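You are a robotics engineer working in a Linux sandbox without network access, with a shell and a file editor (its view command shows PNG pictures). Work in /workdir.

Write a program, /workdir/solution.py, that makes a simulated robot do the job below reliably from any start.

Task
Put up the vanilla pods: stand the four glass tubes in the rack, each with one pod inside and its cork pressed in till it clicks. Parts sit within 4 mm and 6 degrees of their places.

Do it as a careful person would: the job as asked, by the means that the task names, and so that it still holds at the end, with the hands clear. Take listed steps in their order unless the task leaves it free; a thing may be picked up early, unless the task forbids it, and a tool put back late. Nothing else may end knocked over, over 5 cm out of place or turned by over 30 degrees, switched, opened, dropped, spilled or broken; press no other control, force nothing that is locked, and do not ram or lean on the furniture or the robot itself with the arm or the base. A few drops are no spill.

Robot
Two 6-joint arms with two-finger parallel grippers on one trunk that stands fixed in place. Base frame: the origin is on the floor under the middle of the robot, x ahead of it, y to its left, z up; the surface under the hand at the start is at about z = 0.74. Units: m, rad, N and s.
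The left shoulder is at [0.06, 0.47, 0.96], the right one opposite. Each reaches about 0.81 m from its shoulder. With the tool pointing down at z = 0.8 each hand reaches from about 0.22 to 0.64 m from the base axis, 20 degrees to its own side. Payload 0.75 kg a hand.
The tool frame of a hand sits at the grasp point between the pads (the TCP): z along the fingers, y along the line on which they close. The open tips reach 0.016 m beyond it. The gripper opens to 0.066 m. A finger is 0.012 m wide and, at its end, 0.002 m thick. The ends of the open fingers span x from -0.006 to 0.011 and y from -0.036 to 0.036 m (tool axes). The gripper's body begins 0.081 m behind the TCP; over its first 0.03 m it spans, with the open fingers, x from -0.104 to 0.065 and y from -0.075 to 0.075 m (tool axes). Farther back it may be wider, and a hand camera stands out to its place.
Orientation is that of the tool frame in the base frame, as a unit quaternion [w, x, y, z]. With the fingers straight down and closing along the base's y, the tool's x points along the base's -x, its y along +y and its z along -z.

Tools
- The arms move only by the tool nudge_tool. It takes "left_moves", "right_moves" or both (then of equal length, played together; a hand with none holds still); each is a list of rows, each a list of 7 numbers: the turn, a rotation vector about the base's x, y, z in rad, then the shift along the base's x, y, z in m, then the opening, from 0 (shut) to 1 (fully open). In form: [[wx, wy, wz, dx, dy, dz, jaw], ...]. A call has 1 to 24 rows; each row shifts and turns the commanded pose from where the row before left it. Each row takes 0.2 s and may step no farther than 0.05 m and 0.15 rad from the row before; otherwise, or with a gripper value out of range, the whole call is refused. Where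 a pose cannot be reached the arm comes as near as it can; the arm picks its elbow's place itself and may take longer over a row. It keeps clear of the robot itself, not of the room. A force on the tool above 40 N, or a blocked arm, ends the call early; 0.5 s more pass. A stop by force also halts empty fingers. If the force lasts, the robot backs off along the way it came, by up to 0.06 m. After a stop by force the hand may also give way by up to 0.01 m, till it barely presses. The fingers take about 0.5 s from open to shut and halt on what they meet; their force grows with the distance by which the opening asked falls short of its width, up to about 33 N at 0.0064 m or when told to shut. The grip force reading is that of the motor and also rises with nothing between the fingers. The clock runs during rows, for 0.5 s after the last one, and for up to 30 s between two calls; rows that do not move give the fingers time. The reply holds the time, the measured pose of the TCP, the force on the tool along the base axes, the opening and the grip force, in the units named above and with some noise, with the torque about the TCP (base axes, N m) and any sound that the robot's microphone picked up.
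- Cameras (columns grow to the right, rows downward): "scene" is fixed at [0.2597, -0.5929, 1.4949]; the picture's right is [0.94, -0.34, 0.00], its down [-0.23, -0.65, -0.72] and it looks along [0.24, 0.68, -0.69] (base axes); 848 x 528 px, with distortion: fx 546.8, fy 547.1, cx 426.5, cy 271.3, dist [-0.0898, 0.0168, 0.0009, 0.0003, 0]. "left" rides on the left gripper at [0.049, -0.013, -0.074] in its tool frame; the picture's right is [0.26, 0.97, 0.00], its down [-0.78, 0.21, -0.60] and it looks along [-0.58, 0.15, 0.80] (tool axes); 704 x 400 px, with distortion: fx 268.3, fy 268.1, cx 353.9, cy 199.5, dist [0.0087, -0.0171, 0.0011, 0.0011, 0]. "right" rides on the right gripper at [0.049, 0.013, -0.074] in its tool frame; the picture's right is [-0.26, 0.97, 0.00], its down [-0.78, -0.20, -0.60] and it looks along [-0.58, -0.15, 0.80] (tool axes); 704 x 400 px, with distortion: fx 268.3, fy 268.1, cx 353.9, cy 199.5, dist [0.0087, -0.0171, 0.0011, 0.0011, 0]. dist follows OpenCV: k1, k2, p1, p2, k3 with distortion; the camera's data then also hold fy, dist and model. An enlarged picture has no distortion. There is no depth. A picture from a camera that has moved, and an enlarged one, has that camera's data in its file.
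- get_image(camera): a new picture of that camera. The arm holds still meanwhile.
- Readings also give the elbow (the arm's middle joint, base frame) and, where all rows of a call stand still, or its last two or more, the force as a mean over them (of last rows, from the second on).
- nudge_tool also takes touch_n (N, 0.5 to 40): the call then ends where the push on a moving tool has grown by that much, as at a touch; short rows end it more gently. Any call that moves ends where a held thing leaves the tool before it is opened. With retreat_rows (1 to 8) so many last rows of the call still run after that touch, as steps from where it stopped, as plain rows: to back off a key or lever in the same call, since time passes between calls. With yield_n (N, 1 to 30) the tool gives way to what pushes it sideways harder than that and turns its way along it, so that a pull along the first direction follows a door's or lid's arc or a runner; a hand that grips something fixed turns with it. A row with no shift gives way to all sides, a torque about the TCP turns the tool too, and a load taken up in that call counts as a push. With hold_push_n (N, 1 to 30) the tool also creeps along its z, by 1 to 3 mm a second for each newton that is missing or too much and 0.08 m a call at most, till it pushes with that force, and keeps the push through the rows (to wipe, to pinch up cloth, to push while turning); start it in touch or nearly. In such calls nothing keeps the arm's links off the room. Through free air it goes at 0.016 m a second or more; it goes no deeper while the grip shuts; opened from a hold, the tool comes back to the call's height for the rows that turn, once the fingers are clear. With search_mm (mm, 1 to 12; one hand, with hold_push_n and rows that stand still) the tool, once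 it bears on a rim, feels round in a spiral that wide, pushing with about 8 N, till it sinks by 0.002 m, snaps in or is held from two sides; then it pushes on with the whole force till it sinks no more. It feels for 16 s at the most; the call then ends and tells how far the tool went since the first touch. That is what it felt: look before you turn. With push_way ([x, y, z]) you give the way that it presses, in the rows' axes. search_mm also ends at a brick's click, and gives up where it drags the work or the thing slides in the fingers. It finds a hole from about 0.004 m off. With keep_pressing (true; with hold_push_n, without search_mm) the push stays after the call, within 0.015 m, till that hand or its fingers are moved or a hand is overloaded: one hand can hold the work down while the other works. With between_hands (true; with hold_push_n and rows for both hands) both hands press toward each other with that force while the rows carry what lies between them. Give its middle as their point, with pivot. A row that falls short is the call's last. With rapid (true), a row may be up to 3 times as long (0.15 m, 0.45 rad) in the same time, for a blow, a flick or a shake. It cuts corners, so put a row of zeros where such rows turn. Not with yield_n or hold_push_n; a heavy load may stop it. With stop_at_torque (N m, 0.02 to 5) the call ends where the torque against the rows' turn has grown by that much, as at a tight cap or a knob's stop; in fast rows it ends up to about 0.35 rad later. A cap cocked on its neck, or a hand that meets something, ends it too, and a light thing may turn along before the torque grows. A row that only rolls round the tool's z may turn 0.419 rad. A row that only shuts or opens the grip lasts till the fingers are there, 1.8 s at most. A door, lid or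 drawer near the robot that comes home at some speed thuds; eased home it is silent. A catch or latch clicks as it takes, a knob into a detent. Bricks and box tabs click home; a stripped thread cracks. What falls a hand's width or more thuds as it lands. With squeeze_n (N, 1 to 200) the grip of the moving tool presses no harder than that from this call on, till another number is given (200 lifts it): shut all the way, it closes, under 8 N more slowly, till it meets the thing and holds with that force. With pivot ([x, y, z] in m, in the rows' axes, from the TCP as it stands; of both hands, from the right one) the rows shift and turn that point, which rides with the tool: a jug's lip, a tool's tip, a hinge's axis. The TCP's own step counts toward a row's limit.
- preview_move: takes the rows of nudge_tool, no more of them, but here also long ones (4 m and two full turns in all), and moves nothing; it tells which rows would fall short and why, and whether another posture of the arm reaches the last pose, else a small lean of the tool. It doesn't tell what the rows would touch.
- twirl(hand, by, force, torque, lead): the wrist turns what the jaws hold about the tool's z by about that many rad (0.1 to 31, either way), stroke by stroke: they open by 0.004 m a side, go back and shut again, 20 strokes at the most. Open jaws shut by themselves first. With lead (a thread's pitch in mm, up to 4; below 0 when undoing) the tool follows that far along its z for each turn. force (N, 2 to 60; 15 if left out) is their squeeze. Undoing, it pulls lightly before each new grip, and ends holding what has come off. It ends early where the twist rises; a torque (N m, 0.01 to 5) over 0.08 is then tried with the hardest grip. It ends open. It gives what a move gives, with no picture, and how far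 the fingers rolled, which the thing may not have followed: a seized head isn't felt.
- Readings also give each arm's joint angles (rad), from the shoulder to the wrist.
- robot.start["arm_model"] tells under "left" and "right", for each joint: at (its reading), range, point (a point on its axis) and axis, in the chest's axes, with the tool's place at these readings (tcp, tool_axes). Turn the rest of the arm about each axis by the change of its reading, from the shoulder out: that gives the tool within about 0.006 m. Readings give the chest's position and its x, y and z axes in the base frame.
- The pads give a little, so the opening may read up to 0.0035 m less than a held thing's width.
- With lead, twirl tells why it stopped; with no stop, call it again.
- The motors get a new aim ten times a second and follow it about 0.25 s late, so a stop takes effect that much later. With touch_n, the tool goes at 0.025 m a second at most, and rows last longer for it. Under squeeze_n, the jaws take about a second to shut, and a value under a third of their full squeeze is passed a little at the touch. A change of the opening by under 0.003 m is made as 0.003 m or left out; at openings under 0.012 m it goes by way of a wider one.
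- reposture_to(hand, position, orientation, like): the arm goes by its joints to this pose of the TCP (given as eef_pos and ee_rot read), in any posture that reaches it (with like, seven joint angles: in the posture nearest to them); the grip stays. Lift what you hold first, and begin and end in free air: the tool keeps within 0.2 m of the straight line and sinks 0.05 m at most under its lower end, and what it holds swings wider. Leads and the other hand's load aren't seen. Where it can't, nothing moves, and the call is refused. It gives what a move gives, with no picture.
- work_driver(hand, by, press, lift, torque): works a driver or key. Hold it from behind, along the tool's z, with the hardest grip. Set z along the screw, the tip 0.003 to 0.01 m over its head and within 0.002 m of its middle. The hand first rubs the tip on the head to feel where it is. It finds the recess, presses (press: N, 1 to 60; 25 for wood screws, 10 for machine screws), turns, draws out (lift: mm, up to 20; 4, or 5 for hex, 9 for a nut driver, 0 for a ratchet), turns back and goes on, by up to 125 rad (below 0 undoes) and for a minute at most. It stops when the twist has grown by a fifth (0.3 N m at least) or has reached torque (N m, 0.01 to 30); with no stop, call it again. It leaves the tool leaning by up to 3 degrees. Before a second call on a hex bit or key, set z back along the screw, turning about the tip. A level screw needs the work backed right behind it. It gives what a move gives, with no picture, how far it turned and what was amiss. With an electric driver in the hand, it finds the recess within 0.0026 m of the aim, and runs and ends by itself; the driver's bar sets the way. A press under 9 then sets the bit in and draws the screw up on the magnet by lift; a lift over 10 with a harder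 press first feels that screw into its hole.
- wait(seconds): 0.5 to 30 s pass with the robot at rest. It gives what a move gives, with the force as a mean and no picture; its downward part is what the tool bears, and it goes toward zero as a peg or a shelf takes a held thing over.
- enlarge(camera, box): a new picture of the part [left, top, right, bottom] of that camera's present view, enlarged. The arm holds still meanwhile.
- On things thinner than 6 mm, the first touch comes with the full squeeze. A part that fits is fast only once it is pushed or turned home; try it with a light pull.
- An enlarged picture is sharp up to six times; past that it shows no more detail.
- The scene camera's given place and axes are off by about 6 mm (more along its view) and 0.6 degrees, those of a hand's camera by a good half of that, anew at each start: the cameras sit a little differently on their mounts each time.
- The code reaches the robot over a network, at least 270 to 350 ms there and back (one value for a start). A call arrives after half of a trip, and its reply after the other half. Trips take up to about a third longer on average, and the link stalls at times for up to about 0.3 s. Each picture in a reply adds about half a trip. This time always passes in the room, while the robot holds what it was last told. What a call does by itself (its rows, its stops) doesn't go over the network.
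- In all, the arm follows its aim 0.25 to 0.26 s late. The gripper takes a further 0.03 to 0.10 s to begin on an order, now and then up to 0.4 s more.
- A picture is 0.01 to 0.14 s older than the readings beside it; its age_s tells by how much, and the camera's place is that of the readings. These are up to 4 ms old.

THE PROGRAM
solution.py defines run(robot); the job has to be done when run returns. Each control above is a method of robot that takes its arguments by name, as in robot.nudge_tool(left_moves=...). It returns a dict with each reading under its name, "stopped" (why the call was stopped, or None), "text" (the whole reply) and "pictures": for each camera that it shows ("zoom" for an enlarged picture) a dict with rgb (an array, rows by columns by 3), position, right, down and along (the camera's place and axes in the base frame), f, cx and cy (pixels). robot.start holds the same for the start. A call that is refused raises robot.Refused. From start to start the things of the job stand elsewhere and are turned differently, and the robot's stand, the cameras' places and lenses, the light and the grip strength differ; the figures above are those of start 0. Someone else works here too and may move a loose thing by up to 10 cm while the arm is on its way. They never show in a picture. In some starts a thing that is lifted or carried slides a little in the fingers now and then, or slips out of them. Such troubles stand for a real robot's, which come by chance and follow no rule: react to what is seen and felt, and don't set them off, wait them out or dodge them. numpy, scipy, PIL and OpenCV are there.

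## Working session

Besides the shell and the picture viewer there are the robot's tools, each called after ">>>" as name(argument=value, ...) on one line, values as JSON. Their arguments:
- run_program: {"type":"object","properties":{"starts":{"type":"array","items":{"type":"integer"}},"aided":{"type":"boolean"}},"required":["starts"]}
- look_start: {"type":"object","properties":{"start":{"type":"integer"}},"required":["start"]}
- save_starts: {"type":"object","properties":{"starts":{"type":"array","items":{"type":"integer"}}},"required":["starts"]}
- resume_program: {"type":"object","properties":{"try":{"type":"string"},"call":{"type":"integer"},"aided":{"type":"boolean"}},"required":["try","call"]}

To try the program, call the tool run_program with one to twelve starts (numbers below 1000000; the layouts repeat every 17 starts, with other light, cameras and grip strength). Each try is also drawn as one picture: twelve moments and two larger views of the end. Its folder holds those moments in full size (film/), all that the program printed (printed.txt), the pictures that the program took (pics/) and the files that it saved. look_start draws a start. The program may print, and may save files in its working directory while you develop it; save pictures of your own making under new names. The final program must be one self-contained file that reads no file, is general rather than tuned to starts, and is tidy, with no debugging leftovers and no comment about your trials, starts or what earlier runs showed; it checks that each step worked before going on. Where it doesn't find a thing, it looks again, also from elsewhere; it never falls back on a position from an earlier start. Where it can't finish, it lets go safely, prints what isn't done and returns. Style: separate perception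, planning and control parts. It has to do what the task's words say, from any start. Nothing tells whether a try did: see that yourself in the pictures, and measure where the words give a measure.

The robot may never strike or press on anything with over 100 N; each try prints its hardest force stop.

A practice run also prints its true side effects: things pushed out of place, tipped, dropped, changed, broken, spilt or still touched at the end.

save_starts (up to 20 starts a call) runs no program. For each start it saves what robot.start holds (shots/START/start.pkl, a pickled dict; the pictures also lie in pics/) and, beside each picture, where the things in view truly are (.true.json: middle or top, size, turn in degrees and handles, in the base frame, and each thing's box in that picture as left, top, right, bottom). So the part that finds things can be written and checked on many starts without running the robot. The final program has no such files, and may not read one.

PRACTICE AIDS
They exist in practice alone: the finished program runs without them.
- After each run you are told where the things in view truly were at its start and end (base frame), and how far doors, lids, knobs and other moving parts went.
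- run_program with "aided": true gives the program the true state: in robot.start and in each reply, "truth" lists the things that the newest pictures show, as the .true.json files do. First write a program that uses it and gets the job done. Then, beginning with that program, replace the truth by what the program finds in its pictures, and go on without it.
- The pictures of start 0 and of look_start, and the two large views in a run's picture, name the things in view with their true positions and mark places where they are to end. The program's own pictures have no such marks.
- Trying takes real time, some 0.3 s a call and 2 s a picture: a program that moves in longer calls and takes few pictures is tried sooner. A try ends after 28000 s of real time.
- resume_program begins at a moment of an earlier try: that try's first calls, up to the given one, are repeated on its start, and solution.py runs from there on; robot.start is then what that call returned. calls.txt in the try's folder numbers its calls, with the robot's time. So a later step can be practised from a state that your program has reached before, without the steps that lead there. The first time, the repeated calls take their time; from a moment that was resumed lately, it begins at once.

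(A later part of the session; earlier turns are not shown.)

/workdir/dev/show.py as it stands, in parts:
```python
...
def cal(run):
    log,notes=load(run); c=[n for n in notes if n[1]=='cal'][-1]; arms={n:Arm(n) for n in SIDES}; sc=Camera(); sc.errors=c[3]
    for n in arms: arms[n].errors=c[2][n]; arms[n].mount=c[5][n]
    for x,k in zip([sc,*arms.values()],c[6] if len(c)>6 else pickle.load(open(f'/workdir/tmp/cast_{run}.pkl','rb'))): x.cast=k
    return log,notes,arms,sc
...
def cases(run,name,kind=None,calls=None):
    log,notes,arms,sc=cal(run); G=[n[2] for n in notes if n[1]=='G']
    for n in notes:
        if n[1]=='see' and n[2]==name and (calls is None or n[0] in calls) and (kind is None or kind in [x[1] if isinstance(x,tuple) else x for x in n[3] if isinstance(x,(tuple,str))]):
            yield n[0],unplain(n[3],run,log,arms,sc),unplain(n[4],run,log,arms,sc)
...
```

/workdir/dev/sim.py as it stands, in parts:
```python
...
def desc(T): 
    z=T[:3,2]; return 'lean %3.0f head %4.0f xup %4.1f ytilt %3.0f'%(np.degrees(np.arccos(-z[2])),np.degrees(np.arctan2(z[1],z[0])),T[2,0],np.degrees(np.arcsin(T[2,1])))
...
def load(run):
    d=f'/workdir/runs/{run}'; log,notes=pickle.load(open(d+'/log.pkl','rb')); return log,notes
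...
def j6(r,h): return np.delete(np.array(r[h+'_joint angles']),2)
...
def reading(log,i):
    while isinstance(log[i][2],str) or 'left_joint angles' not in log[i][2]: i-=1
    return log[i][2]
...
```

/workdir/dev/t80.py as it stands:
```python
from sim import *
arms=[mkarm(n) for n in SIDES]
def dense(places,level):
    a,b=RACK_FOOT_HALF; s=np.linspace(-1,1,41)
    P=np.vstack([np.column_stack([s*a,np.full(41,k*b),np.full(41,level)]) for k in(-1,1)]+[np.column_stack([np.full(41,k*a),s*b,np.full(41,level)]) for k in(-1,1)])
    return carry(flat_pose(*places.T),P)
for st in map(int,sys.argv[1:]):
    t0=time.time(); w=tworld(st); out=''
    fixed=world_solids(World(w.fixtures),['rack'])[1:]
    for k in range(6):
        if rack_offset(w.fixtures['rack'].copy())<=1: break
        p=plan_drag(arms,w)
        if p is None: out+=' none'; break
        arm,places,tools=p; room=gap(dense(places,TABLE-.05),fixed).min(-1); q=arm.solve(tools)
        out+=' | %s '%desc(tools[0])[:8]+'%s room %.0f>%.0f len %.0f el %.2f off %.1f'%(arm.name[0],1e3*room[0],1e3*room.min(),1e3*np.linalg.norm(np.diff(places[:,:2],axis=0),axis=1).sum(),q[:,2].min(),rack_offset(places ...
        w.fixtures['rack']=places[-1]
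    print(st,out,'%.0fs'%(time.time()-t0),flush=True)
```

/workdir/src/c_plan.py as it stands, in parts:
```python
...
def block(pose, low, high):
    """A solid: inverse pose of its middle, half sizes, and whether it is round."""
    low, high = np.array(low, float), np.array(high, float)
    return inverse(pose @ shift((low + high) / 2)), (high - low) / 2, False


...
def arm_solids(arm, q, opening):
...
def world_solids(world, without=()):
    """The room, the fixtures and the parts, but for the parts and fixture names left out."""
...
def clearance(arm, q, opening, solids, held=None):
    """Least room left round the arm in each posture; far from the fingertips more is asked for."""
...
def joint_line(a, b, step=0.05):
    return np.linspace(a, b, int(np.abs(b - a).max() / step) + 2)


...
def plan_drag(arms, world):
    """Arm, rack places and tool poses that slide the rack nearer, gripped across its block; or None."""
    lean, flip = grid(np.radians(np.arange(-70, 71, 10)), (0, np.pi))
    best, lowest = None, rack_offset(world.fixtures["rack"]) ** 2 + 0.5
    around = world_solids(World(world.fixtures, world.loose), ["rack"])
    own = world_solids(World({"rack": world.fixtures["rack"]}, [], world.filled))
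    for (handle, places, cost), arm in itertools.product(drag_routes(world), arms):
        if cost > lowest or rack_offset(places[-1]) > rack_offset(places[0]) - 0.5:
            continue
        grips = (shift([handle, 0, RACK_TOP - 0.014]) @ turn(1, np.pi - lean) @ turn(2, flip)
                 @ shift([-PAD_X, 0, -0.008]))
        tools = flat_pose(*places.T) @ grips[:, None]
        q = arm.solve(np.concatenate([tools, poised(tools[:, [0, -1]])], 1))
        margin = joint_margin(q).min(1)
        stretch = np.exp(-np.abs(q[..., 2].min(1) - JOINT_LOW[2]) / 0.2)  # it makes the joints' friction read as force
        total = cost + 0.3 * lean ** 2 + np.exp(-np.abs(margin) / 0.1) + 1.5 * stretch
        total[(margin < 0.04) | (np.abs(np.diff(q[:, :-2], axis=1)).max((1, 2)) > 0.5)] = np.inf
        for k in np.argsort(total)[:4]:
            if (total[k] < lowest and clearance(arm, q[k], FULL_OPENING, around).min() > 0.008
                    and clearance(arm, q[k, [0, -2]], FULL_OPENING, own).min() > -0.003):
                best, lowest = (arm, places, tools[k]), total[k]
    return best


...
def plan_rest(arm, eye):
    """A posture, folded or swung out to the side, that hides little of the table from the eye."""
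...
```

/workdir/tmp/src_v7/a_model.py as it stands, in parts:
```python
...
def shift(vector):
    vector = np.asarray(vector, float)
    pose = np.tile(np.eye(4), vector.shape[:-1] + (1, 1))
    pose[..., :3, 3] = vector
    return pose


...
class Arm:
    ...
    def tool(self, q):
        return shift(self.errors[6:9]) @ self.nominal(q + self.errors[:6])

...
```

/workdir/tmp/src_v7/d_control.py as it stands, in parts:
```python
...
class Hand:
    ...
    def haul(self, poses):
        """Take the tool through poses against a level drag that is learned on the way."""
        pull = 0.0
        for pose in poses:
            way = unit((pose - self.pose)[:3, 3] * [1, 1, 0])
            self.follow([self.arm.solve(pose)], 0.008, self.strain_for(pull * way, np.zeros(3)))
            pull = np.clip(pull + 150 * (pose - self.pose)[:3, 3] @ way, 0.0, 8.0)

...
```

View /workdir/tmp/a.png

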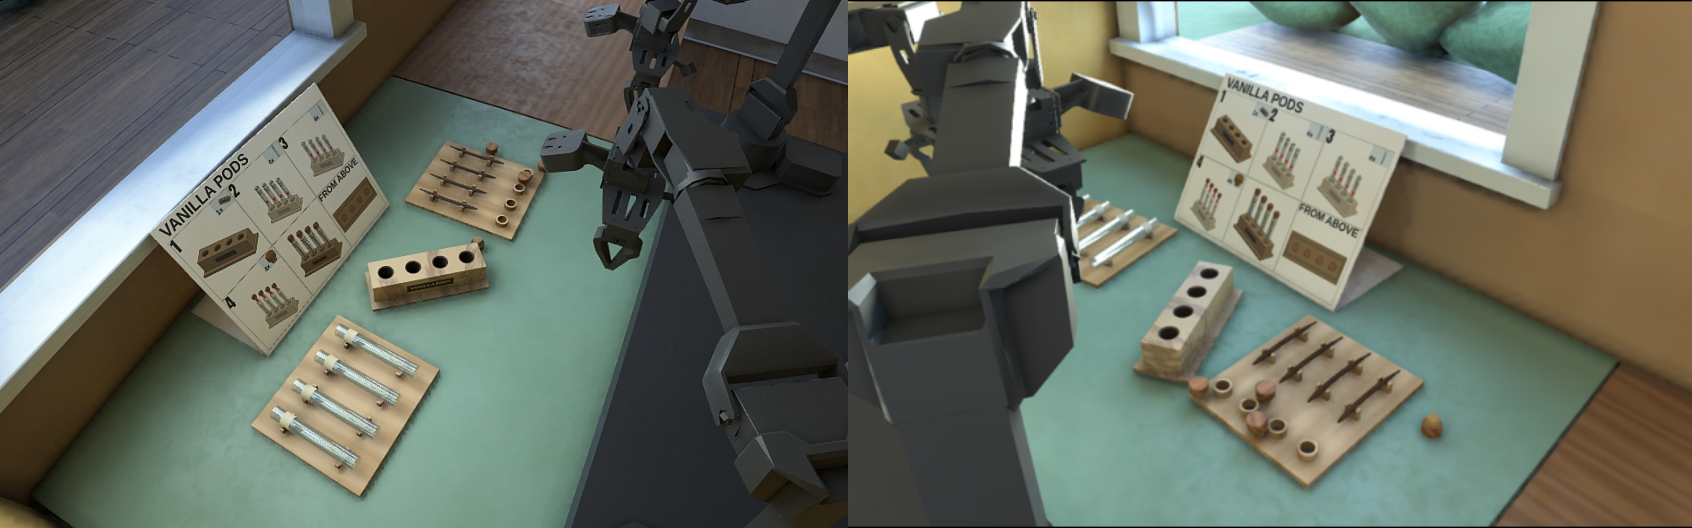

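```bash
cd /workdir; python - <<'EOF'
import json,numpy as np
j=json.load(open('shots/1004/pics/000_scene.json')); print({k:j[k] for k in j if k in('position','f','cx','cy','dist')})
P=np.array(j['position']); 
for u,v in ((690,42),(780,72),(840,95)):
    x,y=(u-j['cx'])/j['f'],(v-j['cy'])/j['f']; s=1-j['dist'][0]*(x*x+y*y)
    d=np.array(j['along'])+s*x*np.array(j['right'])+s*y*np.array(j['down']); print(P-d*P[2]/d[2])
EOF
cd dev; python t82.py 2>&1 | tail -1; ls ../runs | grep -E "start(6|23|40|57|74)$"; grep -n "stopped" ../runs/024_start74/printed.txt ../runs/024_start74/spy.txt | head; cat t82.py
```

```text
{'position': [0.2968, 0.6129, 1.6079], 'f': 533.7, 'cx': 426.5, 'cy': 271.3, 'dist': [-0.0898, 0.0168, 0.0009, 0.0003, 0]}
[ 0.15125587 -2.49577474  0.        ]
[-0.34749178 -2.44416596  0.        ]
[-0.66303486 -2.38983012  0.        ]
IndexError: list index out of range
005_start6
006_start6
007_start6
020_start40
021_start40
022_start57
023_start57
024_start74
../runs/024_start74/printed.txt:1:Setback: the right arm stopped: stopped in row 5 (right hand): the force on the tool passed its limit at 40 N (the readings are from after the stop); the commanded pose is now the measured one.
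../runs/024_start74/spy.txt:11:79     stopped in row 5 (right hand): the force on the tool passed its limit at 40 N (the readings are from [ 0. -0.  1.] [-17. -21.   2.]
../runs/024_start74/spy.txt:12:83 SETBACK in draw_rack the right arm stopped: stopped in row 5 (right hand): the force on the tool passed its limit at 40 N (the readings are from after the stop); the commanded pose is now the measured one
from show import *
run=sys.argv[1]; log,notes,arms,sc=cal(run); h=sys.argv[2]
for i in range(int(sys.argv[3]),int(sys.argv[4])):
    n,kw,r=log[i]
    if n=='enlarge' or isinstance(r,str): continue
    T=arms[h].tool(j6(r,h)); rows=np.array(kw.get(h+'_moves',[[0]*7]))
    print(i,n[:5],len(rows),(1e3*rows[:,3:6].sum(0)).round(1),'pos',(1e3*T[:3,3]).round(1),desc(T),'q',j6(r,h).round(2),'F',np.round(r[h+'_ft_force']),'M',np.round(r[h+'_moment'],1),'w %.1f'%(1e3*r[h+'_gripper_width']))
```

```bash
cd /workdir/dev; python t82.py 024_start74 right 70 100; python t80.py 6 1 14 2>&1
```

```text
72 nudge 6 [  7.8   6.1 -27. ] pos [507.4  26.9 814.3] lean  29 head   31 xup -0.5 ytilt  -0 q [ 0.89  1.02  0.82 -0.2   0.84  0.46] F [-11. -13.  -1.] M [ 0.2 -0.2  0.1] w 66.0
73 nudge 4 [0.3 1.3 2.6] pos [507.4  28.3 817.4] lean  29 head   31 xup -0.5 ytilt  -0 q [ 0.89  1.02  0.81 -0.19  0.84  0.44] F [-8. -7.  0.] M [-0.2  0.  -0. ] w 66.0
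74 nudge 4 [0.2 0.5 1.1] pos [508.1  30.1 818.6] lean  30 head   32 xup -0.5 ytilt   0 q [ 0.89  1.02  0.8  -0.19  0.84  0.45] F [-4. -5. -1.] M [ 0.2 -0.2  0. ] w 66.0
75 nudge 7 [  6.6   3.9 -26.5] pos [515.5  33.6 794.6] lean  30 head   31 xup -0.5 ytilt   0 q [ 0.88  1.09  0.74 -0.2   0.82  0.45] F [-1. -2.  0.] M [ 0.3 -0.1  0. ] w 66.0
76 nudge 4 [ 0.  -0.1  0.2] pos [514.   33.  791.9] lean  30 head   32 xup -0.5 ytilt   0 q [ 0.88  1.09  0.75 -0.2   0.81  0.44] F [-14. -16.  -0.] M [ 0.2 -0.2  0.1] w 66.0
77 nudge 4 [0. 0. 0.] pos [513.8  33.1 791.9] lean  30 head   32 xup -0.5 ytilt   0 q [ 0.88  1.09  0.75 -0.2   0.81  0.44] F [-4. -5.  0.] M [-0.2 -0.2 -0.1] w 59.8
78 nudge 6 [-11.9  -5.3   1.7] pos [506.7  27.9 792.1] lean  31 head   29 xup -0.5 ytilt  -0 q [ 0.9   1.04  0.86 -0.25  0.76  0.52] F [14. 14. -6.] M [0.7 0.4 0.6] w 60.0
79 nudge 6 [-15.1  -2.7  -1.1] pos [496.8  22.6 791.8] lean  30 head   27 xup -0.5 ytilt  -0 q [ 0.91  1.    0.93 -0.29  0.74  0.61] F [-17. -21.   2.] M [-0.1 -0.4 -0.2] w 60.0
80 repos 1 [0. 0. 0.] pos [497.   22.9 792.2] lean  30 head   27 xup -0.5 ytilt  -0 q [ 0.91  1.    0.93 -0.29  0.74  0.61] F [0. 0. 2.] M [-0.   0.1  0.1] w 59.8
81 nudge 1 [0. 0. 0.] pos [496.8  22.6 791.8] lean  30 head   27 xup -0.5 ytilt  -0 q [ 0.91  1.    0.93 -0.29  0.74  0.61] F [-0.  1.  0.] M [-0.1  0.   0. ] w 59.8
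82 nudge 2 [0. 0. 0.] pos [497.   23.1 792.1] lean  30 head   28 xup -0.5 ytilt   0 q [ 0.91  1.    0.93 -0.29  0.74  0.61] F [ 1.  0. -0.] M [-0.3  0.2 -0.1] w 66.0
83 nudge 8 [-14.8  -7.8  57.8] pos [483.1  16.7 844.4] lean  30 head   28 xup -0.5 ytilt   0 q [ 0.92  0.86  1.02 -0.27  0.8   0.6 ] F [ 4.  6. -4.] M [ 0.2 -0.2  0.1] w 66.0
84 nudge 24 [-293.7 -337.4  184.3] pos [ 194.5 -320.3 1051. ] lean  23 head   45 xup -0.4 ytilt  -2 q [ 0.87 -0.8   2.29 -0.    1.26  0.  ] F [-0. -1.  4.] M [-0.1  0.2 -0. ] w 0.0
93 nudge 24 [ 292.8  336.3 -192.3] pos [479.9  15.5 844.7] lean  29 head   28 xup -0.5 ytilt  -0 q [ 0.92  0.86  1.02 -0.26  0.81  0.57] F [-7. -9.  0.] M [ 0.1 -0.1  0. ] w 65.8
96 nudge 6 [ 10.2   4.4 -27.9] pos [490.7  17.8 814.7] lean  30 head   28 xup -0.5 ytilt  -0 q [ 0.91  0.94  0.97 -0.27  0.78  0.58] F [-4. -5.  0.] M [-0.2  0.1 -0. ] w 65.8
97 nudge 4 [0.8 0.7 2.3] pos [492.   19.2 817.8] lean  30 head   28 xup -0.5 ytilt   0 q [ 0.91  0.94  0.96 -0.27  0.78  0.59] F [-2. -4.  1.] M [-0.   0.1 -0. ] w 65.8
98 nudge 7 [  6.9   3.8 -26.1] pos [498.3  23.2 790.5] lean  30 head   28 xup -0.5 ytilt   0 q [ 0.9   1.01  0.92 -0.27  0.75  0.58] F [ 4.  7. -0.] M [-0.3  0.1 -0.1] w 65.8
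99 nudge 4 [-0.1  0.   0. ] pos [497.9  21.8 790.8] lean  30 head   27 xup -0.5 ytilt  -0 q [ 0.9   1.01  0.91 -0.27  0.76  0.58] F [-7. -8. -1.] M [ 0.2 -0.2  0.1] w 65.8
6  | lean  40 r room 46>39 len 181 el 0.86 off 0.4 2s
1  | lean  30 r room 41>41 len 177 el 0.78 off 0.3 3s
14  | lean  10 l room 46>21 len 228 el 1.36 off 1.6 none 4s
```

```bash
cd /workdir/dev; grep -n "JOINT_LOW\b.*=\|JOINT_HIGH.*=" ../src/a_model.py; python t80.py 0 1 2 3 4 5 6 7 8 9 10 11 12 13 14 15 16; sed -i 's/+ 1.5 \* stretch/+ 4 * stretch/' ../src/c_plan.py; echo; python t80.py 0 1 2 3 4 5 6 7 8 9 10 11 12 13 14 15 16
```

```text
51:JOINT_LOW = np.array([-1.9, -1.6, 0.48, -2.88, 0.30, -2.88])
52:JOINT_HIGH = np.array([1.9, 1.195, 2.90, 2.88, 2.05, 2.88])
0  | lean  20 l room 26>17 len 235 el 1.33 off 0.5 2s
1  | lean  30 r room 41>41 len 177 el 0.78 off 0.3 2s
2  | lean  30 l room 42>42 len 172 el 0.98 off 0.2 2s
3  | lean  40 r room 24>6 len 164 el 0.86 off 3.0 | lean  10 l room 33>33 len 92 el 1.19 off 0.1 4s
4  | lean  30 r room 16>15 len 156 el 1.11 off 0.3 2s
5  | lean  30 r room 45>45 len 154 el 1.01 off 0.4 2s
6  | lean  40 r room 46>39 len 181 el 0.86 off 0.4 2s
7  | lean  30 l room 7>7 len 228 el 1.03 off 0.1 2s
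8  | lean  30 l room 29>19 len 207 el 1.15 off 0.3 2s
9  | lean  20 l room 36>16 len 239 el 0.74 off 0.5 2s
10  | lean  30 l room 31>31 len 216 el 1.11 off 0.1 2s
11  | lean  20 l room 30>30 len 153 el 1.22 off 0.2 2s
12  | lean  20 l room 34>22 len 145 el 0.91 off 0.4 2s
13  | lean  30 l room 28>28 len 203 el 1.06 off 0.5 2s
14  | lean  10 l room 46>21 len 228 el 1.36 off 1.6 none 4s
15  | lean  40 r room 40>40 len 168 el 0.91 off 0.4 3s
16  | lean  30 r room 38>38 len 187 el 1.04 off 0.3 2s

0  | lean  20 l room 26>17 len 235 el 1.35 off 0.5 2s
1  | lean  30 r room 41>41 len 177 el 0.78 off 0.3 2s
2  | lean  50 l room 42>42 len 174 el 1.13 off 0.1 2s
3  | lean  40 r room 24>6 len 164 el 0.86 off 3.0 | lean  30 l room 33>33 len 87 el 1.32 off 0.1 4s
4  | lean  30 r room 16>15 len 156 el 1.11 off 0.3 2s
5  | lean  30 r room 45>45 len 154 el 1.01 off 0.4 2s
6  | lean  40 r room 46>39 len 181 el 0.86 off 0.4 2s
7  | lean  50 l room 7>7 len 227 el 1.13 off 0.1 3s
8  | lean  30 l room 29>19 len 207 el 1.15 off 0.3 2s
9  | lean  20 l room 36>16 len 239 el 0.74 off 0.5 2s
10  | lean  30 l room 31>31 len 216 el 1.11 off 0.1 2s
11  | lean  20 l room 30>30 len 153 el 1.22 off 0.2 2s
12  | lean  20 l room 34>16 len 148 el 1.01 off 0.2 2s
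13  | lean  30 l room 28>28 len 203 el 1.06 off 0.5 3s
14  | lean  10 l room 46>21 len 228 el 1.36 off 1.6 none 5s
15  | lean  40 r room 40>40 len 168 el 0.91 off 0.4 3s
16  | lean  30 r room 38>38 len 187 el 1.04 off 0.3 3s
```

```bash
cd /workdir; sed -i 's/+ 4 \* stretch/+ 1.5 * stretch/' src/c_plan.py; sed -i 's/self.follow(\[self.arm.solve(pose)\], 0.008, self.strain_for/self.follow([self.arm.solve(pose)], 0.004, self.strain_for/' src/d_control.py; diff -r src tmp/src_v7; cp -r src tmp/src_v8; dev/build.sh spy rec
```

```text
diff -r src/b_parts.py tmp/src_v7/b_parts.py
5d4
< SHEEN = 0.04  # what a gleam on its top takes from the score of a cork
380,381c379
<     enough = CLEAR_FIT - SHEEN * (part.kind == "cork")
<     return next((each for each in parts if each.score > enough and distance(each.pose, part.pose) < 0.03), None)
---
>     return next((each for each in parts if each.score > CLEAR_FIT and distance(each.pose, part.pose) < 0.03), None)
diff -r src/c_plan.py tmp/src_v7/c_plan.py
517,519c517,519
<     middle, slopes = points.mean(0), np.radians([12, 25, 38, 52, 66])
<     reach, heading, slope, roll = grid((0.16, 0.21, 0.26, 0.32, 0.4), SPINS[::2],
<                                        slopes[slopes > steepness - 0.4], SPINS[::4])
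---
>     middle = points.mean(0)
>     reach, heading, slope, roll = grid((0.16, 0.21, 0.26, 0.32), SPINS[::2],
>                                        np.radians([12, 25, 38, 52, 66]), SPINS[::4])
546,552c546,550
<     """A posture, folded or swung out to the side, that hides little of the table from the eye."""
<     postures = np.radians([[yaw, -45, 132, 0, 72, 0] for yaw in (0, 25, -20, 50, -45, -75)]
<                           + [[yaw, 20, 80, 0, 60, 0] for yaw in (-75, -100)])
<     rays = WORK_AREA[:, None] + (eye - WORK_AREA)[:, None] * np.linspace(0, 1, 60)[:, None]
<     hidden = [(gap(rays, arm_solids(arm, q, FULL_OPENING)).min(1) < 0.01).mean() for q in postures]
<     cost = hidden + 0.015 * np.abs(postures - postures[0]).sum(1)
<     return postures[np.where(clearance(arm, postures, FULL_OPENING, ROOM) > 0.02, cost, np.inf).argmin()]
---
>     """A folded posture that hides little of the table from the eye."""
>     postures = np.radians([[yaw, -45, 132, 0, 72, 0] for yaw in (0, 25, -20, 50, -45, -75)])
>     postures = postures[clearance(arm, postures, FULL_OPENING, world_solids(World())) > 0.02]
>     seen = [sight(eye, WORK_AREA, arm_solids(arm, q, FULL_OPENING)).mean() for q in postures]
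>     return postures[np.argmax(np.array(seen) - 0.01 * np.abs(postures[:, 0]))]
diff -r src/d_control.py tmp/src_v7/d_control.py
122c122
<             self.follow([self.arm.solve(pose)], 0.004, self.strain_for(pull * way, np.zeros(3)))
---
>             self.follow([self.arm.solve(pose)], 0.008, self.strain_for(pull * way, np.zeros(3)))
2478 ../solution.py
```

>>> run_program(starts=[72,74,76,78,79,80,81])

```text
start 72: the program ran to its end; ended at 1786 s after 672 calls; force stops 0; side effects: none; picture: runs/025_start72/film.png
truly, at the start (base frame, m): tube rack middle [0.541, 0.018, 0.769], turned -153.0 degrees; glass tube middle [0.562, 0.449, 0.767], turned 102.0 degrees; glass tube middle [0.573, 0.393, 0.767], turned 102.0 degrees; glass tube middle [0.587, 0.331, 0.767], turned 102.0 degrees; glass tube middle [0.599, 0.273, 0.767], turned 102.0 degrees; whole vanilla pod middle [0.603, -0.121, 0.764], turned 90.0 degrees; whole vanilla pod middle [0.603, -0.173, 0.764], turned 90.0 degrees; whole vanilla pod middle [0.603, -0.225, 0.764], turned 90.0 degrees; whole vanilla pod middle [0.603, -0.277, 0.764], turned 90.0 degrees; cork middle [0.508, -0.175, 0.762], turned 0.0 degrees; cork middle [0.626, -0.365, 0.753], turned -139.0 degrees; cork middle [0.46, -0.208, 0.762], turned -124.0 degrees; cork middle [0.45, -0.105, 0.762], turned -178.0 degrees
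truly, at the end (base frame, m): tube rack middle [0.395, 0.011, 0.769], turned 172.0 degrees; glass tube middle [0.422, 0.007, 0.84], turned 8.0 degrees; glass tube middle [0.473, 0.0, 0.84], turned 4.0 degrees; glass tube middle [0.37, 0.014, 0.84], turned -6.0 degrees; glass tube middle [0.319, 0.022, 0.84], turned -12.0 degrees; whole vanilla pod middle [0.32, 0.026, 0.83], turned 102.0 degrees; whole vanilla pod middle [0.366, 0.013, 0.83], turned 179.0 degrees; whole vanilla pod middle [0.419, 0.009, 0.83], turned 170.0 degrees; whole vanilla pod middle [0.469, -0.001, 0.83], turned 165.0 degrees; cork middle [0.422, 0.007, 0.924], turned 67.0 degrees; cork middle [0.319, 0.022, 0.924], turned -116.0 degrees; cork middle [0.473, 0.0, 0.924], turned -176.0 degrees; cork middle [0.37, 0.014, 0.924], turned 146.0 degrees
All four tubes stand in the rack, each with a pod inside and its cork clicked in.

start 74: the program ran to its end; ended at 1898 s after 707 calls; force stops 0; side effects: none; picture: runs/025_start74/film.png
truly, at the start (base frame, m): tube rack middle [0.563, 0.07, 0.769], turned 32.0 degrees; glass tube middle [0.591, 0.448, 0.767], turned 82.0 degrees; glass tube middle [0.583, 0.392, 0.767], turned 82.0 degrees; glass tube middle [0.573, 0.329, 0.767], turned 82.0 degrees; glass tube middle [0.565, 0.27, 0.767], turned 82.0 degrees; whole vanilla pod middle [0.603, -0.121, 0.764], turned 90.0 degrees; whole vanilla pod middle [0.603, -0.173, 0.764], turned 90.0 degrees; whole vanilla pod middle [0.603, -0.225, 0.764], turned 90.0 degrees; whole vanilla pod middle [0.603, -0.277, 0.764], turned 90.0 degrees; cork middle [0.433, -0.145, 0.753], turned -5.0 degrees; cork middle [0.478, -0.174, 0.763], turned -90.0 degrees;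 cork middle [0.674, -0.32, 0.753], turned -54.0 degrees; cork middle [0.377, -0.297, 0.753], turned 62.0 degrees; pod board middle [0.568, -0.2, 0.753], turned -90.0 degrees
truly, at the end (base frame, m): tube rack middle [0.401, 0.024, 0.769], turned -6.0 degrees; glass tube middle [0.478, 0.015, 0.84], turned 16.0 degrees; glass tube middle [0.323, 0.032, 0.84], turned -37.0 degrees; glass tube middle [0.374, 0.026, 0.84], turned 1.0 degrees; glass tube middle [0.427, 0.021, 0.84], turned 6.0 degrees; whole vanilla pod middle [0.32, 0.033, 0.83], turned -176.0 degrees; whole vanilla pod middle [0.37, 0.026, 0.83], turned -178.0 degrees; whole vanilla pod middle [0.474, 0.016, 0.83], turned 162.0 degrees; whole vanilla pod middle [0.423, 0.02, 0.83], turned -175.0 degrees; cork middle [0.478, 0.015, 0.924], turned 47.0 degrees; cork middle [0.427, 0.021, 0.924], turned -15.0 degrees; cork middle [0.374, 0.026, 0.924], turned -118.0 degrees; cork middle [0.323, 0.032, 0.924], turned 128.0 degrees
Setback: the left arm stopped: stopped in row 5 (left hand): the held thing left the tool; the commanded pose is now the measured one.
All four tubes stand in the rack, each with a pod inside and its cork clicked in.

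start 76: the program ran to its end; ended at 1736 s after 659 calls; force stops 0; side effects: none; picture: runs/025_start76/film.png
truly, at the start (base frame, m): tube rack middle [0.579, 0.098, 0.769], turned -31.0 degrees; glass tube middle [0.57, 0.44, 0.767], turned 84.0 degrees; glass tube middle [0.564, 0.384, 0.767], turned 84.0 degrees; glass tube middle [0.557, 0.32, 0.767], turned 84.0 degrees; glass tube middle [0.55, 0.261, 0.767], turned 84.0 degrees; whole vanilla pod middle [0.604, -0.102, 0.764], turned 91.0 degrees; whole vanilla pod middle [0.605, -0.154, 0.764], turned 91.0 degrees; whole vanilla pod middle [0.606, -0.206, 0.764], turned 91.0 degrees; whole vanilla pod middle [0.607, -0.258, 0.764], turned 91.0 degrees; cork middle [0.411, -0.092, 0.754], turned 110.0 degrees; cork middle [0.607, -0.345, 0.753], turned -132.0 degrees; cork middle [0.481, -0.18, 0.762], turned 114.0 degrees; cork middle [0.506, -0.258, 0.762], turned 135.0 degrees; pod board middle [0.571, -0.182, 0.753], turned -89.0 degrees
truly, at the end (base frame, m): tube rack middle [0.38, 0.021, 0.769], turned -12.0 degrees; glass tube middle [0.406, 0.016, 0.84], turned -1.0 degrees; glass tube middle [0.456, 0.004, 0.84], turned -10.0 degrees; glass tube middle [0.355, 0.026, 0.84], turned -14.0 degrees; glass tube middle [0.303, 0.037, 0.84], turned -14.0 degrees; whole vanilla pod middle [0.3, 0.038, 0.83], turned 168.0 degrees; whole vanilla pod middle [0.351, 0.024, 0.83], turned 178.0 degrees; whole vanilla pod middle [0.403, 0.018, 0.83], turned 165.0 degrees; whole vanilla pod middle [0.453, 0.004, 0.83], turned 172.0 degrees; cork middle [0.355, 0.026, 0.924], turned -150.0 degrees; cork middle [0.303, 0.037, 0.924], turned -147.0 degrees; cork middle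 [0.456, 0.004, 0.924], turned 76.0 degrees; cork middle [0.406, 0.016, 0.924], turned -150.0 degrees; tube board middle [0.56, 0.352, 0.751], turned -96.0 degrees
All four tubes stand in the rack, each with a pod inside and its cork clicked in.

start 78: the program ran to its end; ended at 1976 s after 721 calls; force stops 0; side effects: none; picture: runs/025_start78/film.png
truly, at the start (base frame, m): tube rack middle [0.585, 0.022, 0.769], turned -62.0 degrees; glass tube middle [0.579, 0.389, 0.767], turned 85.0 degrees; glass tube middle [0.574, 0.333, 0.767], turned 85.0 degrees; glass tube middle [0.568, 0.27, 0.767], turned 85.0 degrees; glass tube middle [0.562, 0.21, 0.767], turned 85.0 degrees; whole vanilla pod middle [0.603, -0.171, 0.764], turned 90.0 degrees; whole vanilla pod middle [0.603, -0.223, 0.764], turned 90.0 degrees; whole vanilla pod middle [0.603, -0.275, 0.764], turned 90.0 degrees; whole vanilla pod middle [0.603, -0.327, 0.764], turned 90.0 degrees; cork middle [0.46, -0.157, 0.762], turned 77.0 degrees; cork middle [0.42, -0.253, 0.754], turned -114.0 degrees; cork middle [0.506, -0.175, 0.762], turned 82.0 degrees; cork middle [0.636, -0.369, 0.753], turned 51.0 degrees; pod board middle [0.568, -0.25, 0.753], turned -90.0 degrees
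truly, at the end (base frame, m): tube rack middle [0.396, 0.034, 0.769], turned -10.0 degrees; glass tube middle [0.473, 0.02, 0.84], turned 15.0 degrees; glass tube middle [0.422, 0.029, 0.84], turned -14.0 degrees; glass tube middle [0.371, 0.037, 0.84], turned -4.0 degrees; glass tube middle [0.319, 0.047, 0.84], turned -1.0 degrees; whole vanilla pod middle [0.315, 0.047, 0.83], turned -178.0 degrees; whole vanilla pod middle [0.367, 0.038, 0.83], turned 177.0 degrees; whole vanilla pod middle [0.419, 0.028, 0.83], turned -178.0 degrees; whole vanilla pod middle [0.469, 0.018, 0.83], turned -180.0 degrees; cork middle [0.473, 0.02, 0.924], turned 153.0 degrees; cork middle [0.319, 0.047, 0.924], turned 39.0 degrees; cork middle [0.422, 0.029, 0.924], turned 136.0 degrees; cork middle [0.371, 0.037, 0.924], turned 28.0 degrees
Setback: the fingers did not get hold.
All four tubes stand in the rack, each with a pod inside and its cork clicked in.

start 79: the program ran to its end; ended at 1840 s after 706 calls; force stops 0; side effects: none; picture: runs/025_start79/film.png
truly, at the start (base frame, m): tube rack middle [0.54, 0.024, 0.769], turned 130.0 degrees; glass tube middle [0.589, 0.394, 0.767], turned 91.0 degrees; glass tube middle [0.59, 0.337, 0.767], turned 91.0 degrees; glass tube middle [0.591, 0.274, 0.767], turned 91.0 degrees; glass tube middle [0.591, 0.214, 0.767], turned 91.0 degrees; whole vanilla pod middle [0.623, -0.155, 0.764], turned 89.0 degrees; whole vanilla pod middle [0.622, -0.207, 0.764], turned 89.0 degrees; whole vanilla pod middle [0.621, -0.259, 0.764], turned 89.0 degrees; whole vanilla pod middle [0.62, -0.311, 0.764], turned 89.0 degrees; cork middle [0.381, -0.172, 0.752], turned -25.0 degrees; cork middle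 [0.522, -0.26, 0.762], turned 77.0 degrees; cork middle [0.486, -0.399, 0.753], turned -73.0 degrees; cork middle [0.4, -0.262, 0.753], turned 176.0 degrees; pod board middle [0.587, -0.234, 0.753], turned -91.0 degrees; tube board middle [0.59, 0.305, 0.751], turned -89.0 degrees
truly, at the end (base frame, m): tube rack middle [0.398, 0.035, 0.769], turned 165.0 degrees; glass tube middle [0.473, 0.015, 0.84], turned 17.0 degrees; glass tube middle [0.423, 0.028, 0.84], turned -16.0 degrees; glass tube middle [0.372, 0.042, 0.84], turned -2.0 degrees; glass tube middle [0.323, 0.055, 0.84], turned -8.0 degrees; whole vanilla pod middle [0.32, 0.055, 0.83], turned 169.0 degrees; whole vanilla pod middle [0.369, 0.044, 0.83], turned 145.0 degrees; whole vanilla pod middle [0.47, 0.014, 0.83], turned 169.0 degrees; whole vanilla pod middle [0.42, 0.028, 0.83], turned 176.0 degrees; cork middle [0.423, 0.028, 0.924], turned -31.0 degrees; cork middle [0.473, 0.015, 0.924], turned 153.0 degrees; cork middle [0.372, 0.042, 0.924], turned -169.0 degrees; cork middle [0.323, 0.055, 0.924], turned 177.0 degrees
All four tubes stand in the rack, each with a pod inside and its cork clicked in.

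start 80: the program ran to its end; ended at 1698 s after 612 calls; force stops 0; side effects: none; picture: runs/025_start80/film.png
truly, at the start (base frame, m): tube rack middle [0.529, 0.074, 0.769], turned -98.0 degrees; glass tube middle [0.59, 0.443, 0.767], turned 91.0 degrees; glass tube middle [0.591, 0.387, 0.767], turned 91.0 degrees; glass tube middle [0.593, 0.324, 0.767], turned 91.0 degrees; glass tube middle [0.594, 0.264, 0.767], turned 91.0 degrees; whole vanilla pod middle [0.608, -0.12, 0.764], turned 85.0 degrees; whole vanilla pod middle [0.604, -0.172, 0.764], turned 85.0 degrees; whole vanilla pod middle [0.599, -0.223, 0.764], turned 85.0 degrees; whole vanilla pod middle [0.594, -0.275, 0.764], turned 85.0 degrees; cork middle [0.507, -0.097, 0.762], turned -11.0 degrees; cork middle [0.476, -0.19, 0.762], turned 112.0 degrees; cork middle [0.614, -0.023, 0.753], turned 78.0 degrees; cork middle [0.431, -0.08, 0.754], turned 77.0 degrees; tube board middle [0.592, 0.355, 0.751], turned -89.0 degrees
truly, at the end (base frame, m): tube rack middle [0.39, 0.028, 0.769], turned -18.0 degrees; glass tube middle [0.464, 0.003, 0.84], turned 13.0 degrees; glass tube middle [0.414, 0.019, 0.84], turned -14.0 degrees; glass tube middle [0.366, 0.035, 0.84], turned -11.0 degrees; glass tube middle [0.316, 0.052, 0.84], turned -7.0 degrees; whole vanilla pod middle [0.313, 0.052, 0.829], turned 164.0 degrees; whole vanilla pod middle [0.363, 0.035, 0.83], turned 169.0 degrees; whole vanilla pod middle [0.411, 0.017, 0.83], turned 178.0 degrees; whole vanilla pod middle [0.461, 0.004, 0.83], turned 168.0 degrees; cork middle [0.414, 0.019, 0.925], turned -12.0 degrees; cork middle [0.464, 0.003, 0.925], turned 67.0 degrees; cork middle [0.317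, 0.052, 0.925], turned -23.0 degrees; cork middle [0.366, 0.035, 0.925], turned -84.0 degrees
Setback: the fingers met something on their way.
Setback: the left arm has no free path.
Setback: the left arm has no free path.
Setback: the left arm has no free path.
Setback: the left arm has no free path.
Setback: the left arm has no free path.
Setback: the left arm has no free path.
Setback: the left arm has no free path.
Setback: the left arm has no free path.
Setback: the left arm has no free path.
Setback: the left arm has no free path.
Setback: the left arm has no free path.
Not done: click at hole 1.
Not done: click at hole 2.
Not done: click at hole 3.
Not done: click at hole 4.
Traceback (most recent call last):
  File "solution.py", line 2429, in g
    try: r=f(self,*a,**k)
           ~^^^^^^^^^^^^^
  File "solution.py", line 1984, in survey
    self.park(self.hands, world_solids(world))
    ~~~~~~~~~^^^^^^^^^^^^^^^^^^^^^^^^^^^^^^^^^
  File "solution.py", line 1938, in park
    self.rig.travel(hand, self.rests[hand], solids)
    ~~~~~~~~~~~~~~~^^^^^^^^^^^^^^^^^^^^^^^^^^^^^^^^
  File "solution.py", line 1877, in travel
    raise NoPath(f"the {hand.name} arm has no free path")
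<run_path>.NoPath: the left arm has no free path

During handling of the above exception, another exception occurred:

Traceback (most recent call last):
  File "solution.py", line 2476, in run
    try: _run(REC)
         ~~~~^^^^^
  File "solution.py", line 2346, in run
    job.work()
    ~~~~~~~~^^
  File "solution.py", line 2319, in work
    self.survey()
    ~~~~~~~~~~~^^
  File "solution.py", line 2432, in g
    if sum(self.setbacks.values())>=CAP: raise RuntimeError('dev cap')
                                         ^^^^^^^^^^^^^^^^^^^^^^^^^^^^^
RuntimeError: dev cap

start 81: the program ran to its end; ended at 1550 s after 618 calls; force stops 0; side effects: none; picture: runs/025_start81/film.png
truly, at the start (base frame, m): tube rack middle [0.584, 0.072, 0.769], turned 5.0 degrees; glass tube middle [0.564, 0.442, 0.767], turned 94.0 degrees; glass tube middle [0.568, 0.385, 0.767], turned 94.0 degrees; glass tube middle [0.572, 0.322, 0.767], turned 94.0 degrees; glass tube middle [0.576, 0.262, 0.767], turned 94.0 degrees; whole vanilla pod middle [0.602, -0.128, 0.764], turned 90.0 degrees; whole vanilla pod middle [0.602, -0.18, 0.764], turned 90.0 degrees; whole vanilla pod middle [0.602, -0.232, 0.764], turned 90.0 degrees; whole vanilla pod middle [0.603, -0.284, 0.764], turned 90.0 degrees; cork middle [0.404, -0.261, 0.754], turned 67.0 degrees; cork middle [0.453, -0.149, 0.762], turned -169.0 degrees; cork middle [0.632, -0.316, 0.762], turned 91.0 degrees; cork middle [0.503, -0.31, 0.762], turned -176.0 degrees; pod board middle [0.567, -0.207, 0.753], turned -90.0 degrees
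truly, at the end (base frame, m): tube rack middle [0.392, 0.047, 0.769], turned -12.0 degrees; glass tube middle [0.468, 0.03, 0.84], turned 5.0 degrees; glass tube middle [0.417, 0.041, 0.84], turned -19.0 degrees; glass tube middle [0.367, 0.052, 0.84], turned -6.0 degrees; glass tube middle [0.316, 0.062, 0.84], turned -10.0 degrees; whole vanilla pod middle [0.313, 0.059, 0.83], turned -169.0 degrees; whole vanilla pod middle [0.414, 0.04, 0.83], turned 169.0 degrees; whole vanilla pod middle [0.465, 0.031, 0.83], turned 180.0 degrees; whole vanilla pod middle [0.364, 0.05, 0.83], turned -170.0 degrees; cork middle [0.316, 0.062, 0.924], turned -23.0 degrees; cork middle [0.367, 0.052, 0.924], turned -177.0 degrees; cork middle [0.417, 0.041, 0.924], turned 98.0 degrees; cork middle [0.468, 0.03, 0.924], turned -94.0 degrees; tube board middle [0.57, 0.354, 0.751], turned -86.0 degrees
All four tubes stand in the rack, each with a pod inside and its cork clicked in.
```

```bash
cd /workdir; cat runs/025_start80/spy.txt | cut -c1-220 | tail -60; cat runs/025_start78/spy.txt | grep -B6 -A4 SETBACK | cut -c1-200
```

```text
512 fetch cork 2 t=1371 cpu=256
512   chose right [429.8 -80.9 753.1] lean 45 angle 48
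515   near cork 0.55 moved 1.2 at[429.2 -81.1 753.6] tilt 89
522   width 26.2
522 put_in right 2 t=1399 cpu=262
529    reg left True [0.5 -0.0 -0.2] head -105
531    reg left True [-0.5 0.5 -0.4] head -150
532    reg scene True [0.1 -0.1 -0.4] head 66
532   held cork 0.54 foot moved [0.2 -1.0 -0.6] at[363.7 32.4 949.3] tilt 1 
534   lower True [0.5 0.9 2.7]
539     hole 2 tube 0.50 cork 0.59 shadow ['s 0.34']
539 fetch cork 3 t=1439 cpu=268
539   chose right [612.6 -23.7 752.7] lean 41 angle 138
543   near cork 0.51 moved 0.7 at[612.2 -24.1 752.8] tilt 180
548   width 26.2
548 lay_down right 3 t=1468 cpu=275
557 survey t=1498 cpu=281
564   rack [-0.0 -0.0 -0.5]
578     hole 0 tube 0.44 cork 0.53 shadow ['s 0.36', 's 0.35', 's 0.35', 's 0.36', 'l 0.34', 'l 0.26']
578     hole 1 tube 0.50 cork 0.50 shadow ['s 0.29', 's 0.29', 's 0.31', 'l 0.34', 'l 0.31']
578     hole 2 tube 0.48 cork 0.53 shadow ['s 0.38', 's 0.38', 's 0.38', 's 0.37', 'l 0.36', 'l 0.40']
578     hole 3 tube 0.52 cork 0.00 shadow ['s 0.41', 's 0.41', 's 0.44', 's 0.43', 'l 0.37', 'l 0.18']
578   world rack [0.388 0.026 2.822]  tpc|tpc|tpc|tp
578     cork 0.60 at[335.7 -147.6 751.8] tilt 63
578 fetch cork 3 t=1546 cpu=313
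578   chose right [335.7 -147.6 751.8] lean 39 angle 24
582   near cork 0.45 moved 1.1 at[335.8 -148.1 752.7] tilt 64
590   width 25.9
590 put_in right 3 t=1604 cpu=315
594    reg left True [0.9 -0.8 0.3] head -104
598    reg left True [-0.4 0.3 2.3] head 0
599    reg scene True [0.2 -0.6 -0.1] head 69
599   held cork 0.39 foot moved [-1.9 -0.1 -0.3] at[312.8 50.1 949.6] tilt 4 
604   lower True [0.3 1.7 2.6]
609     hole 3 tube 0.34 cork 0.32 shadow ['s 0.43', 'l 0.58']
609 survey t=1653 cpu=322
609 SETBACK in survey the left arm has no free path
609 survey t=1653 cpu=325
609 SETBACK in survey the left arm has no free path
609 survey t=1653 cpu=329
609 SETBACK in survey the left arm has no free path
609 survey t=1653 cpu=332
609 SETBACK in survey the left arm has no free path
609 survey t=1653 cpu=335
609 SETBACK in survey the left arm has no free path
609 survey t=1653 cpu=338
609 SETBACK in survey the left arm has no free path
609 survey t=1653 cpu=341
609 SETBACK in survey the left arm has no free path
609 survey t=1653 cpu=345
609 SETBACK in survey the left arm has no free path
609 survey t=1653 cpu=348
609 SETBACK in survey the left arm has no free path
609 survey t=1653 cpu=351
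609 SETBACK in survey the left arm has no free path
609 survey t=1653 cpu=353
609 SETBACK in survey the left arm has no free path
609 survey t=1653 cpu=357
609 SETBACK in survey the left arm has no free path
609 wind_up t=1653 cpu=360
447   held cork 0.43 foot moved [0.3 -3.1 -0.4] at[469.6 17.2 950.2] tilt 0 
455   lower True [-0.5 -0.8 1.4]
460     hole 3 tube 0.39 cork 0.37 shadow []
460 fetch cork 2 t=1219 cpu=213
460   chose right [501.9 -175.0 761.6] lean 24 angle 24
463   near cork 0.65 moved 1.2 at[501.5 -175.8 762.4] tilt 0
470 SETBACK in fetch the fingers did not get hold
470 survey t=1246 cpu=219
477   rack [0.0 0.0 0.2]
490     hole 0 tube 0.46 cork 0.01 shadow ['s 0.39', 's 0.40', 's 0.41', 's 0.39', 'l 0.44', 'l 0.16']
490     hole 1 tube 0.41 cork 0.02 shadow ['s 0.31', 's 0.31', 's 0.32', 'l 0.45', 'l 0.36']
```

View /workdir/runs/025_start80/film.png

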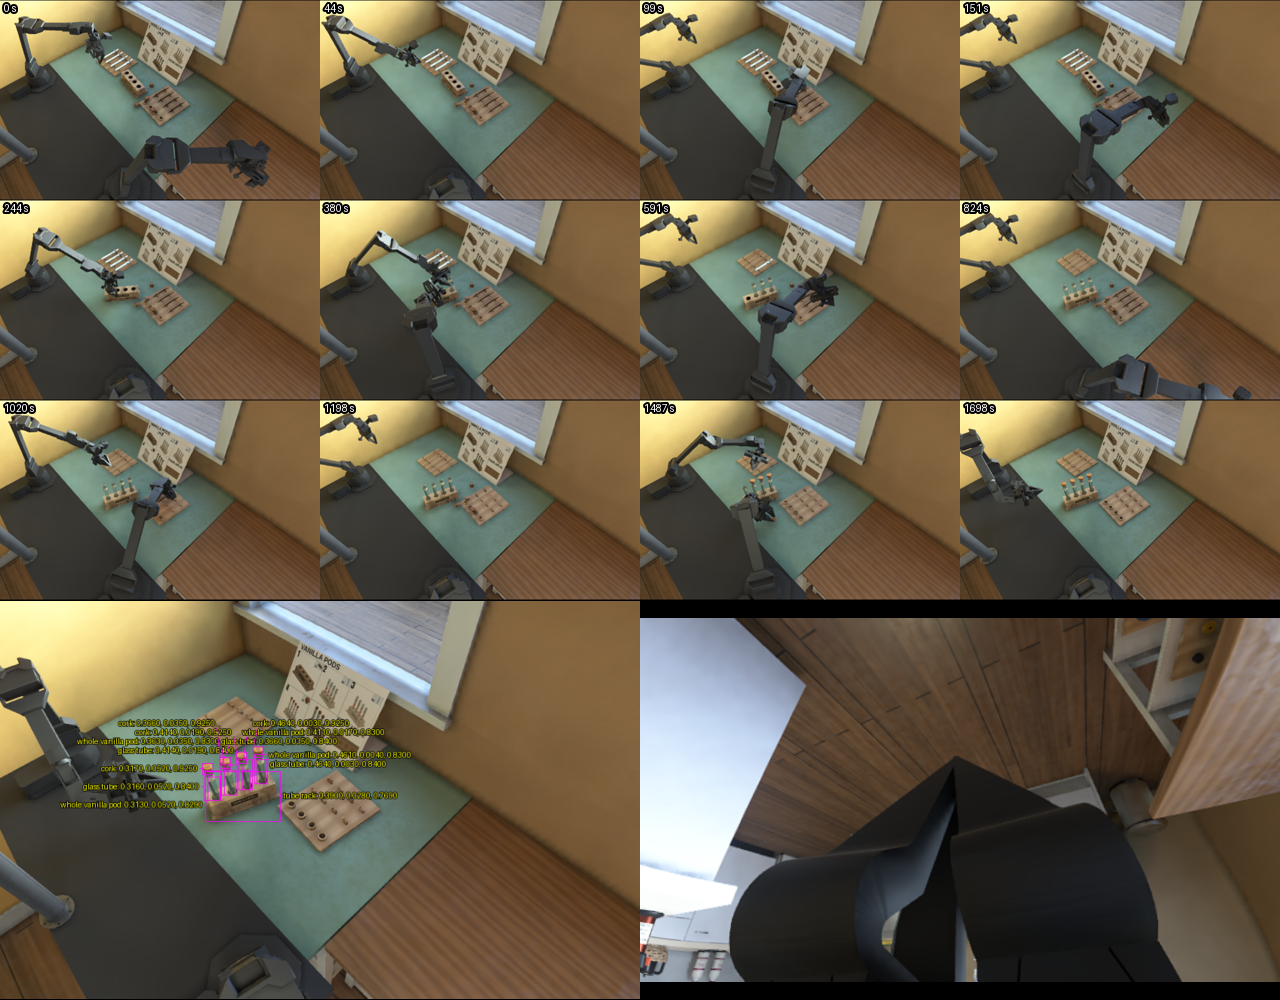

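```bash
cd /workdir/dev; cat > t89.py <<'EOF'
from show import *
run='025_start80'; log,notes,arms,sc=cal(run)
W=[x for c,a,r in cases(run,'register',calls=range(590,610)) for x in a if isinstance(x,World)] 
print(len(W),{n[2] for n in notes if n[1]=='see'})
W=W or [x for c,a,r in cases(run,'find_contents',calls=range(600,612)) for x in a if isinstance(x,World)]
w=W[-1]; w.filled[3]|={'cork'}
r=reading(log,608); L,R=arms['left'],arms['right']; q=j6(r,'left'); print(q,j6(r,'right'),L.tool(q)[:3,3],desc(L.tool(q)))
rest=plan_rest(L,np.array(log[[i for i,l in enumerate(log) if l[0]=='enlarge' and l[1]['camera']=='scene'][0]][2]['pictures']['zoom']['position'])); print(rest)
S=world_solids(w); O=arm_solids(R,j6(r,'right'),r['right_gripper_width'])
line=joint_line(q,rest,.1)
for nm,s in (('world',S),('other',O),('none',[block(shift([9,9,9]),(0,0,0),(1,1,1))])): print(nm,(1e3*clearance(L,line,0,s)).round())
for k,s in enumerate(S):
    c=clearance(L,line,0,[s]); 
    if c.min()<.03: print(k,(1e3*c).round())
for i in range(592,612):
    n,kw,x=log[i]
    if n!='enlarge': print(i,n,[k for k in kw],j6(x,'left').round(2))
pickle.dump((q,rest,S,O),open('/workdir/tmp/np80.pkl','wb'))
EOF
python t89.py; cat ../runs/025_start80/spy.txt | grep -B6 -A4 "SETBACK in fetch" | cut -c1-200
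```

```text
0 {'follow_fixture', 'refit_held', 'refit_loose', 'update_world', 'register_on_tube', 'refit_rack', 'calibrate', 'find_contents', 'register_on_rack'}
[ 1.782  0.344  2.103 -1.487  1.342 -2.21 ] [ 1.283  0.513  1.154 -0.401  1.225 -2.11 ] [0.1862 0.083  0.948 ] lean  78 head  -13 xup  0.0 ytilt -78
[ 0.     -0.7854  2.3038  0.      1.2566  0.    ]
world [ 44.  52.  61.  72.  84.  85.  88.  94. 101. 111. 124. 131. 127. 122. 114. 107. 102. 101. 102. 105.  98.  95.  95.  95.]
other [ 32.  19.  17.  -3.   5.  18.  35.  44.  53.  67.  87.  95.  90.  97. 115. 129. 149. 175. 205. 236. 247. 255. 265. 276.]
none [955. 955. 955. 955. 955. 955. 955. 955. 955. 955. 955. 955. 955. 955. 955. 955. 955. 955. 955. 955. 955. 955. 955. 955.]
592 nudge_tool ['right_moves'] [ 0.48  0.45  1.71  1.14  1.32 -0.4 ]
593 nudge_tool ['right_moves'] [ 0.48  0.45  1.71  1.14  1.32 -0.4 ]
595 nudge_tool ['left_moves'] [ 0.61  0.17  2.14  0.04  1.15 -1.29]
596 nudge_tool ['left_moves'] [ 1.27  0.18  2.3  -0.8   1.47 -1.79]
597 nudge_tool ['left_moves'] [ 1.78  0.34  2.11 -1.49  1.34 -2.21]
600 nudge_tool ['right_moves'] [ 1.78  0.34  2.1  -1.49  1.34 -2.21]
601 nudge_tool ['right_moves'] [ 1.78  0.34  2.1  -1.49  1.34 -2.21]
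602 nudge_tool ['right_moves'] [ 1.78  0.34  2.1  -1.49  1.34 -2.21]
603 nudge_tool ['right_moves'] [ 1.78  0.34  2.1  -1.49  1.34 -2.21]
604 nudge_tool ['right_moves'] [ 1.78  0.34  2.1  -1.49  1.34 -2.21]
605 nudge_tool ['right_moves'] [ 1.78  0.34  2.1  -1.49  1.34 -2.21]
606 nudge_tool ['right_moves'] [ 1.78  0.34  2.1  -1.49  1.34 -2.21]
607 nudge_tool ['right_moves'] [ 1.78  0.34  2.1  -1.49  1.34 -2.21]
610 nudge_tool ['right_moves'] [ 1.78  0.34  2.1  -1.49  1.34 -2.21]
611 nudge_tool ['right_moves'] [ 1.78  0.34  2.1  -1.49  1.34 -2.21]
191   held tube 0.43 foot moved [-0.1 -0.0 3.5] at[363.7 35.2 899.3] tilt 0 
197   lower True [1.8 -0.2 0.5]
202     hole 2 tube 0.57 cork 0.02 shadow ['s 0.01', 'r 0.04']
202 fetch tube 3 t=542 cpu=100
202   chose left [591.4 262.4 766.8] lean 0 angle 90
206   near tube 0.43 moved 0.7 at[591.8 262.4 767.0] tilt 90
220 SETBACK in fetch the fingers met something on their way
220 survey t=580 cpu=103
226   rack [-0.1 -0.3 -2.8]
238     hole 0 tube 0.45 cork 0.00 shadow ['s 0.05', 's 0.06', 's 0.05', 's 0.06', 'l 0.04', 'l 0.06']
238     hole 1 tube 0.52 cork 0.00 shadow ['s 0.03', 's 0.03', 's 0.03', 'l 0.00', 'l 0.02']
```

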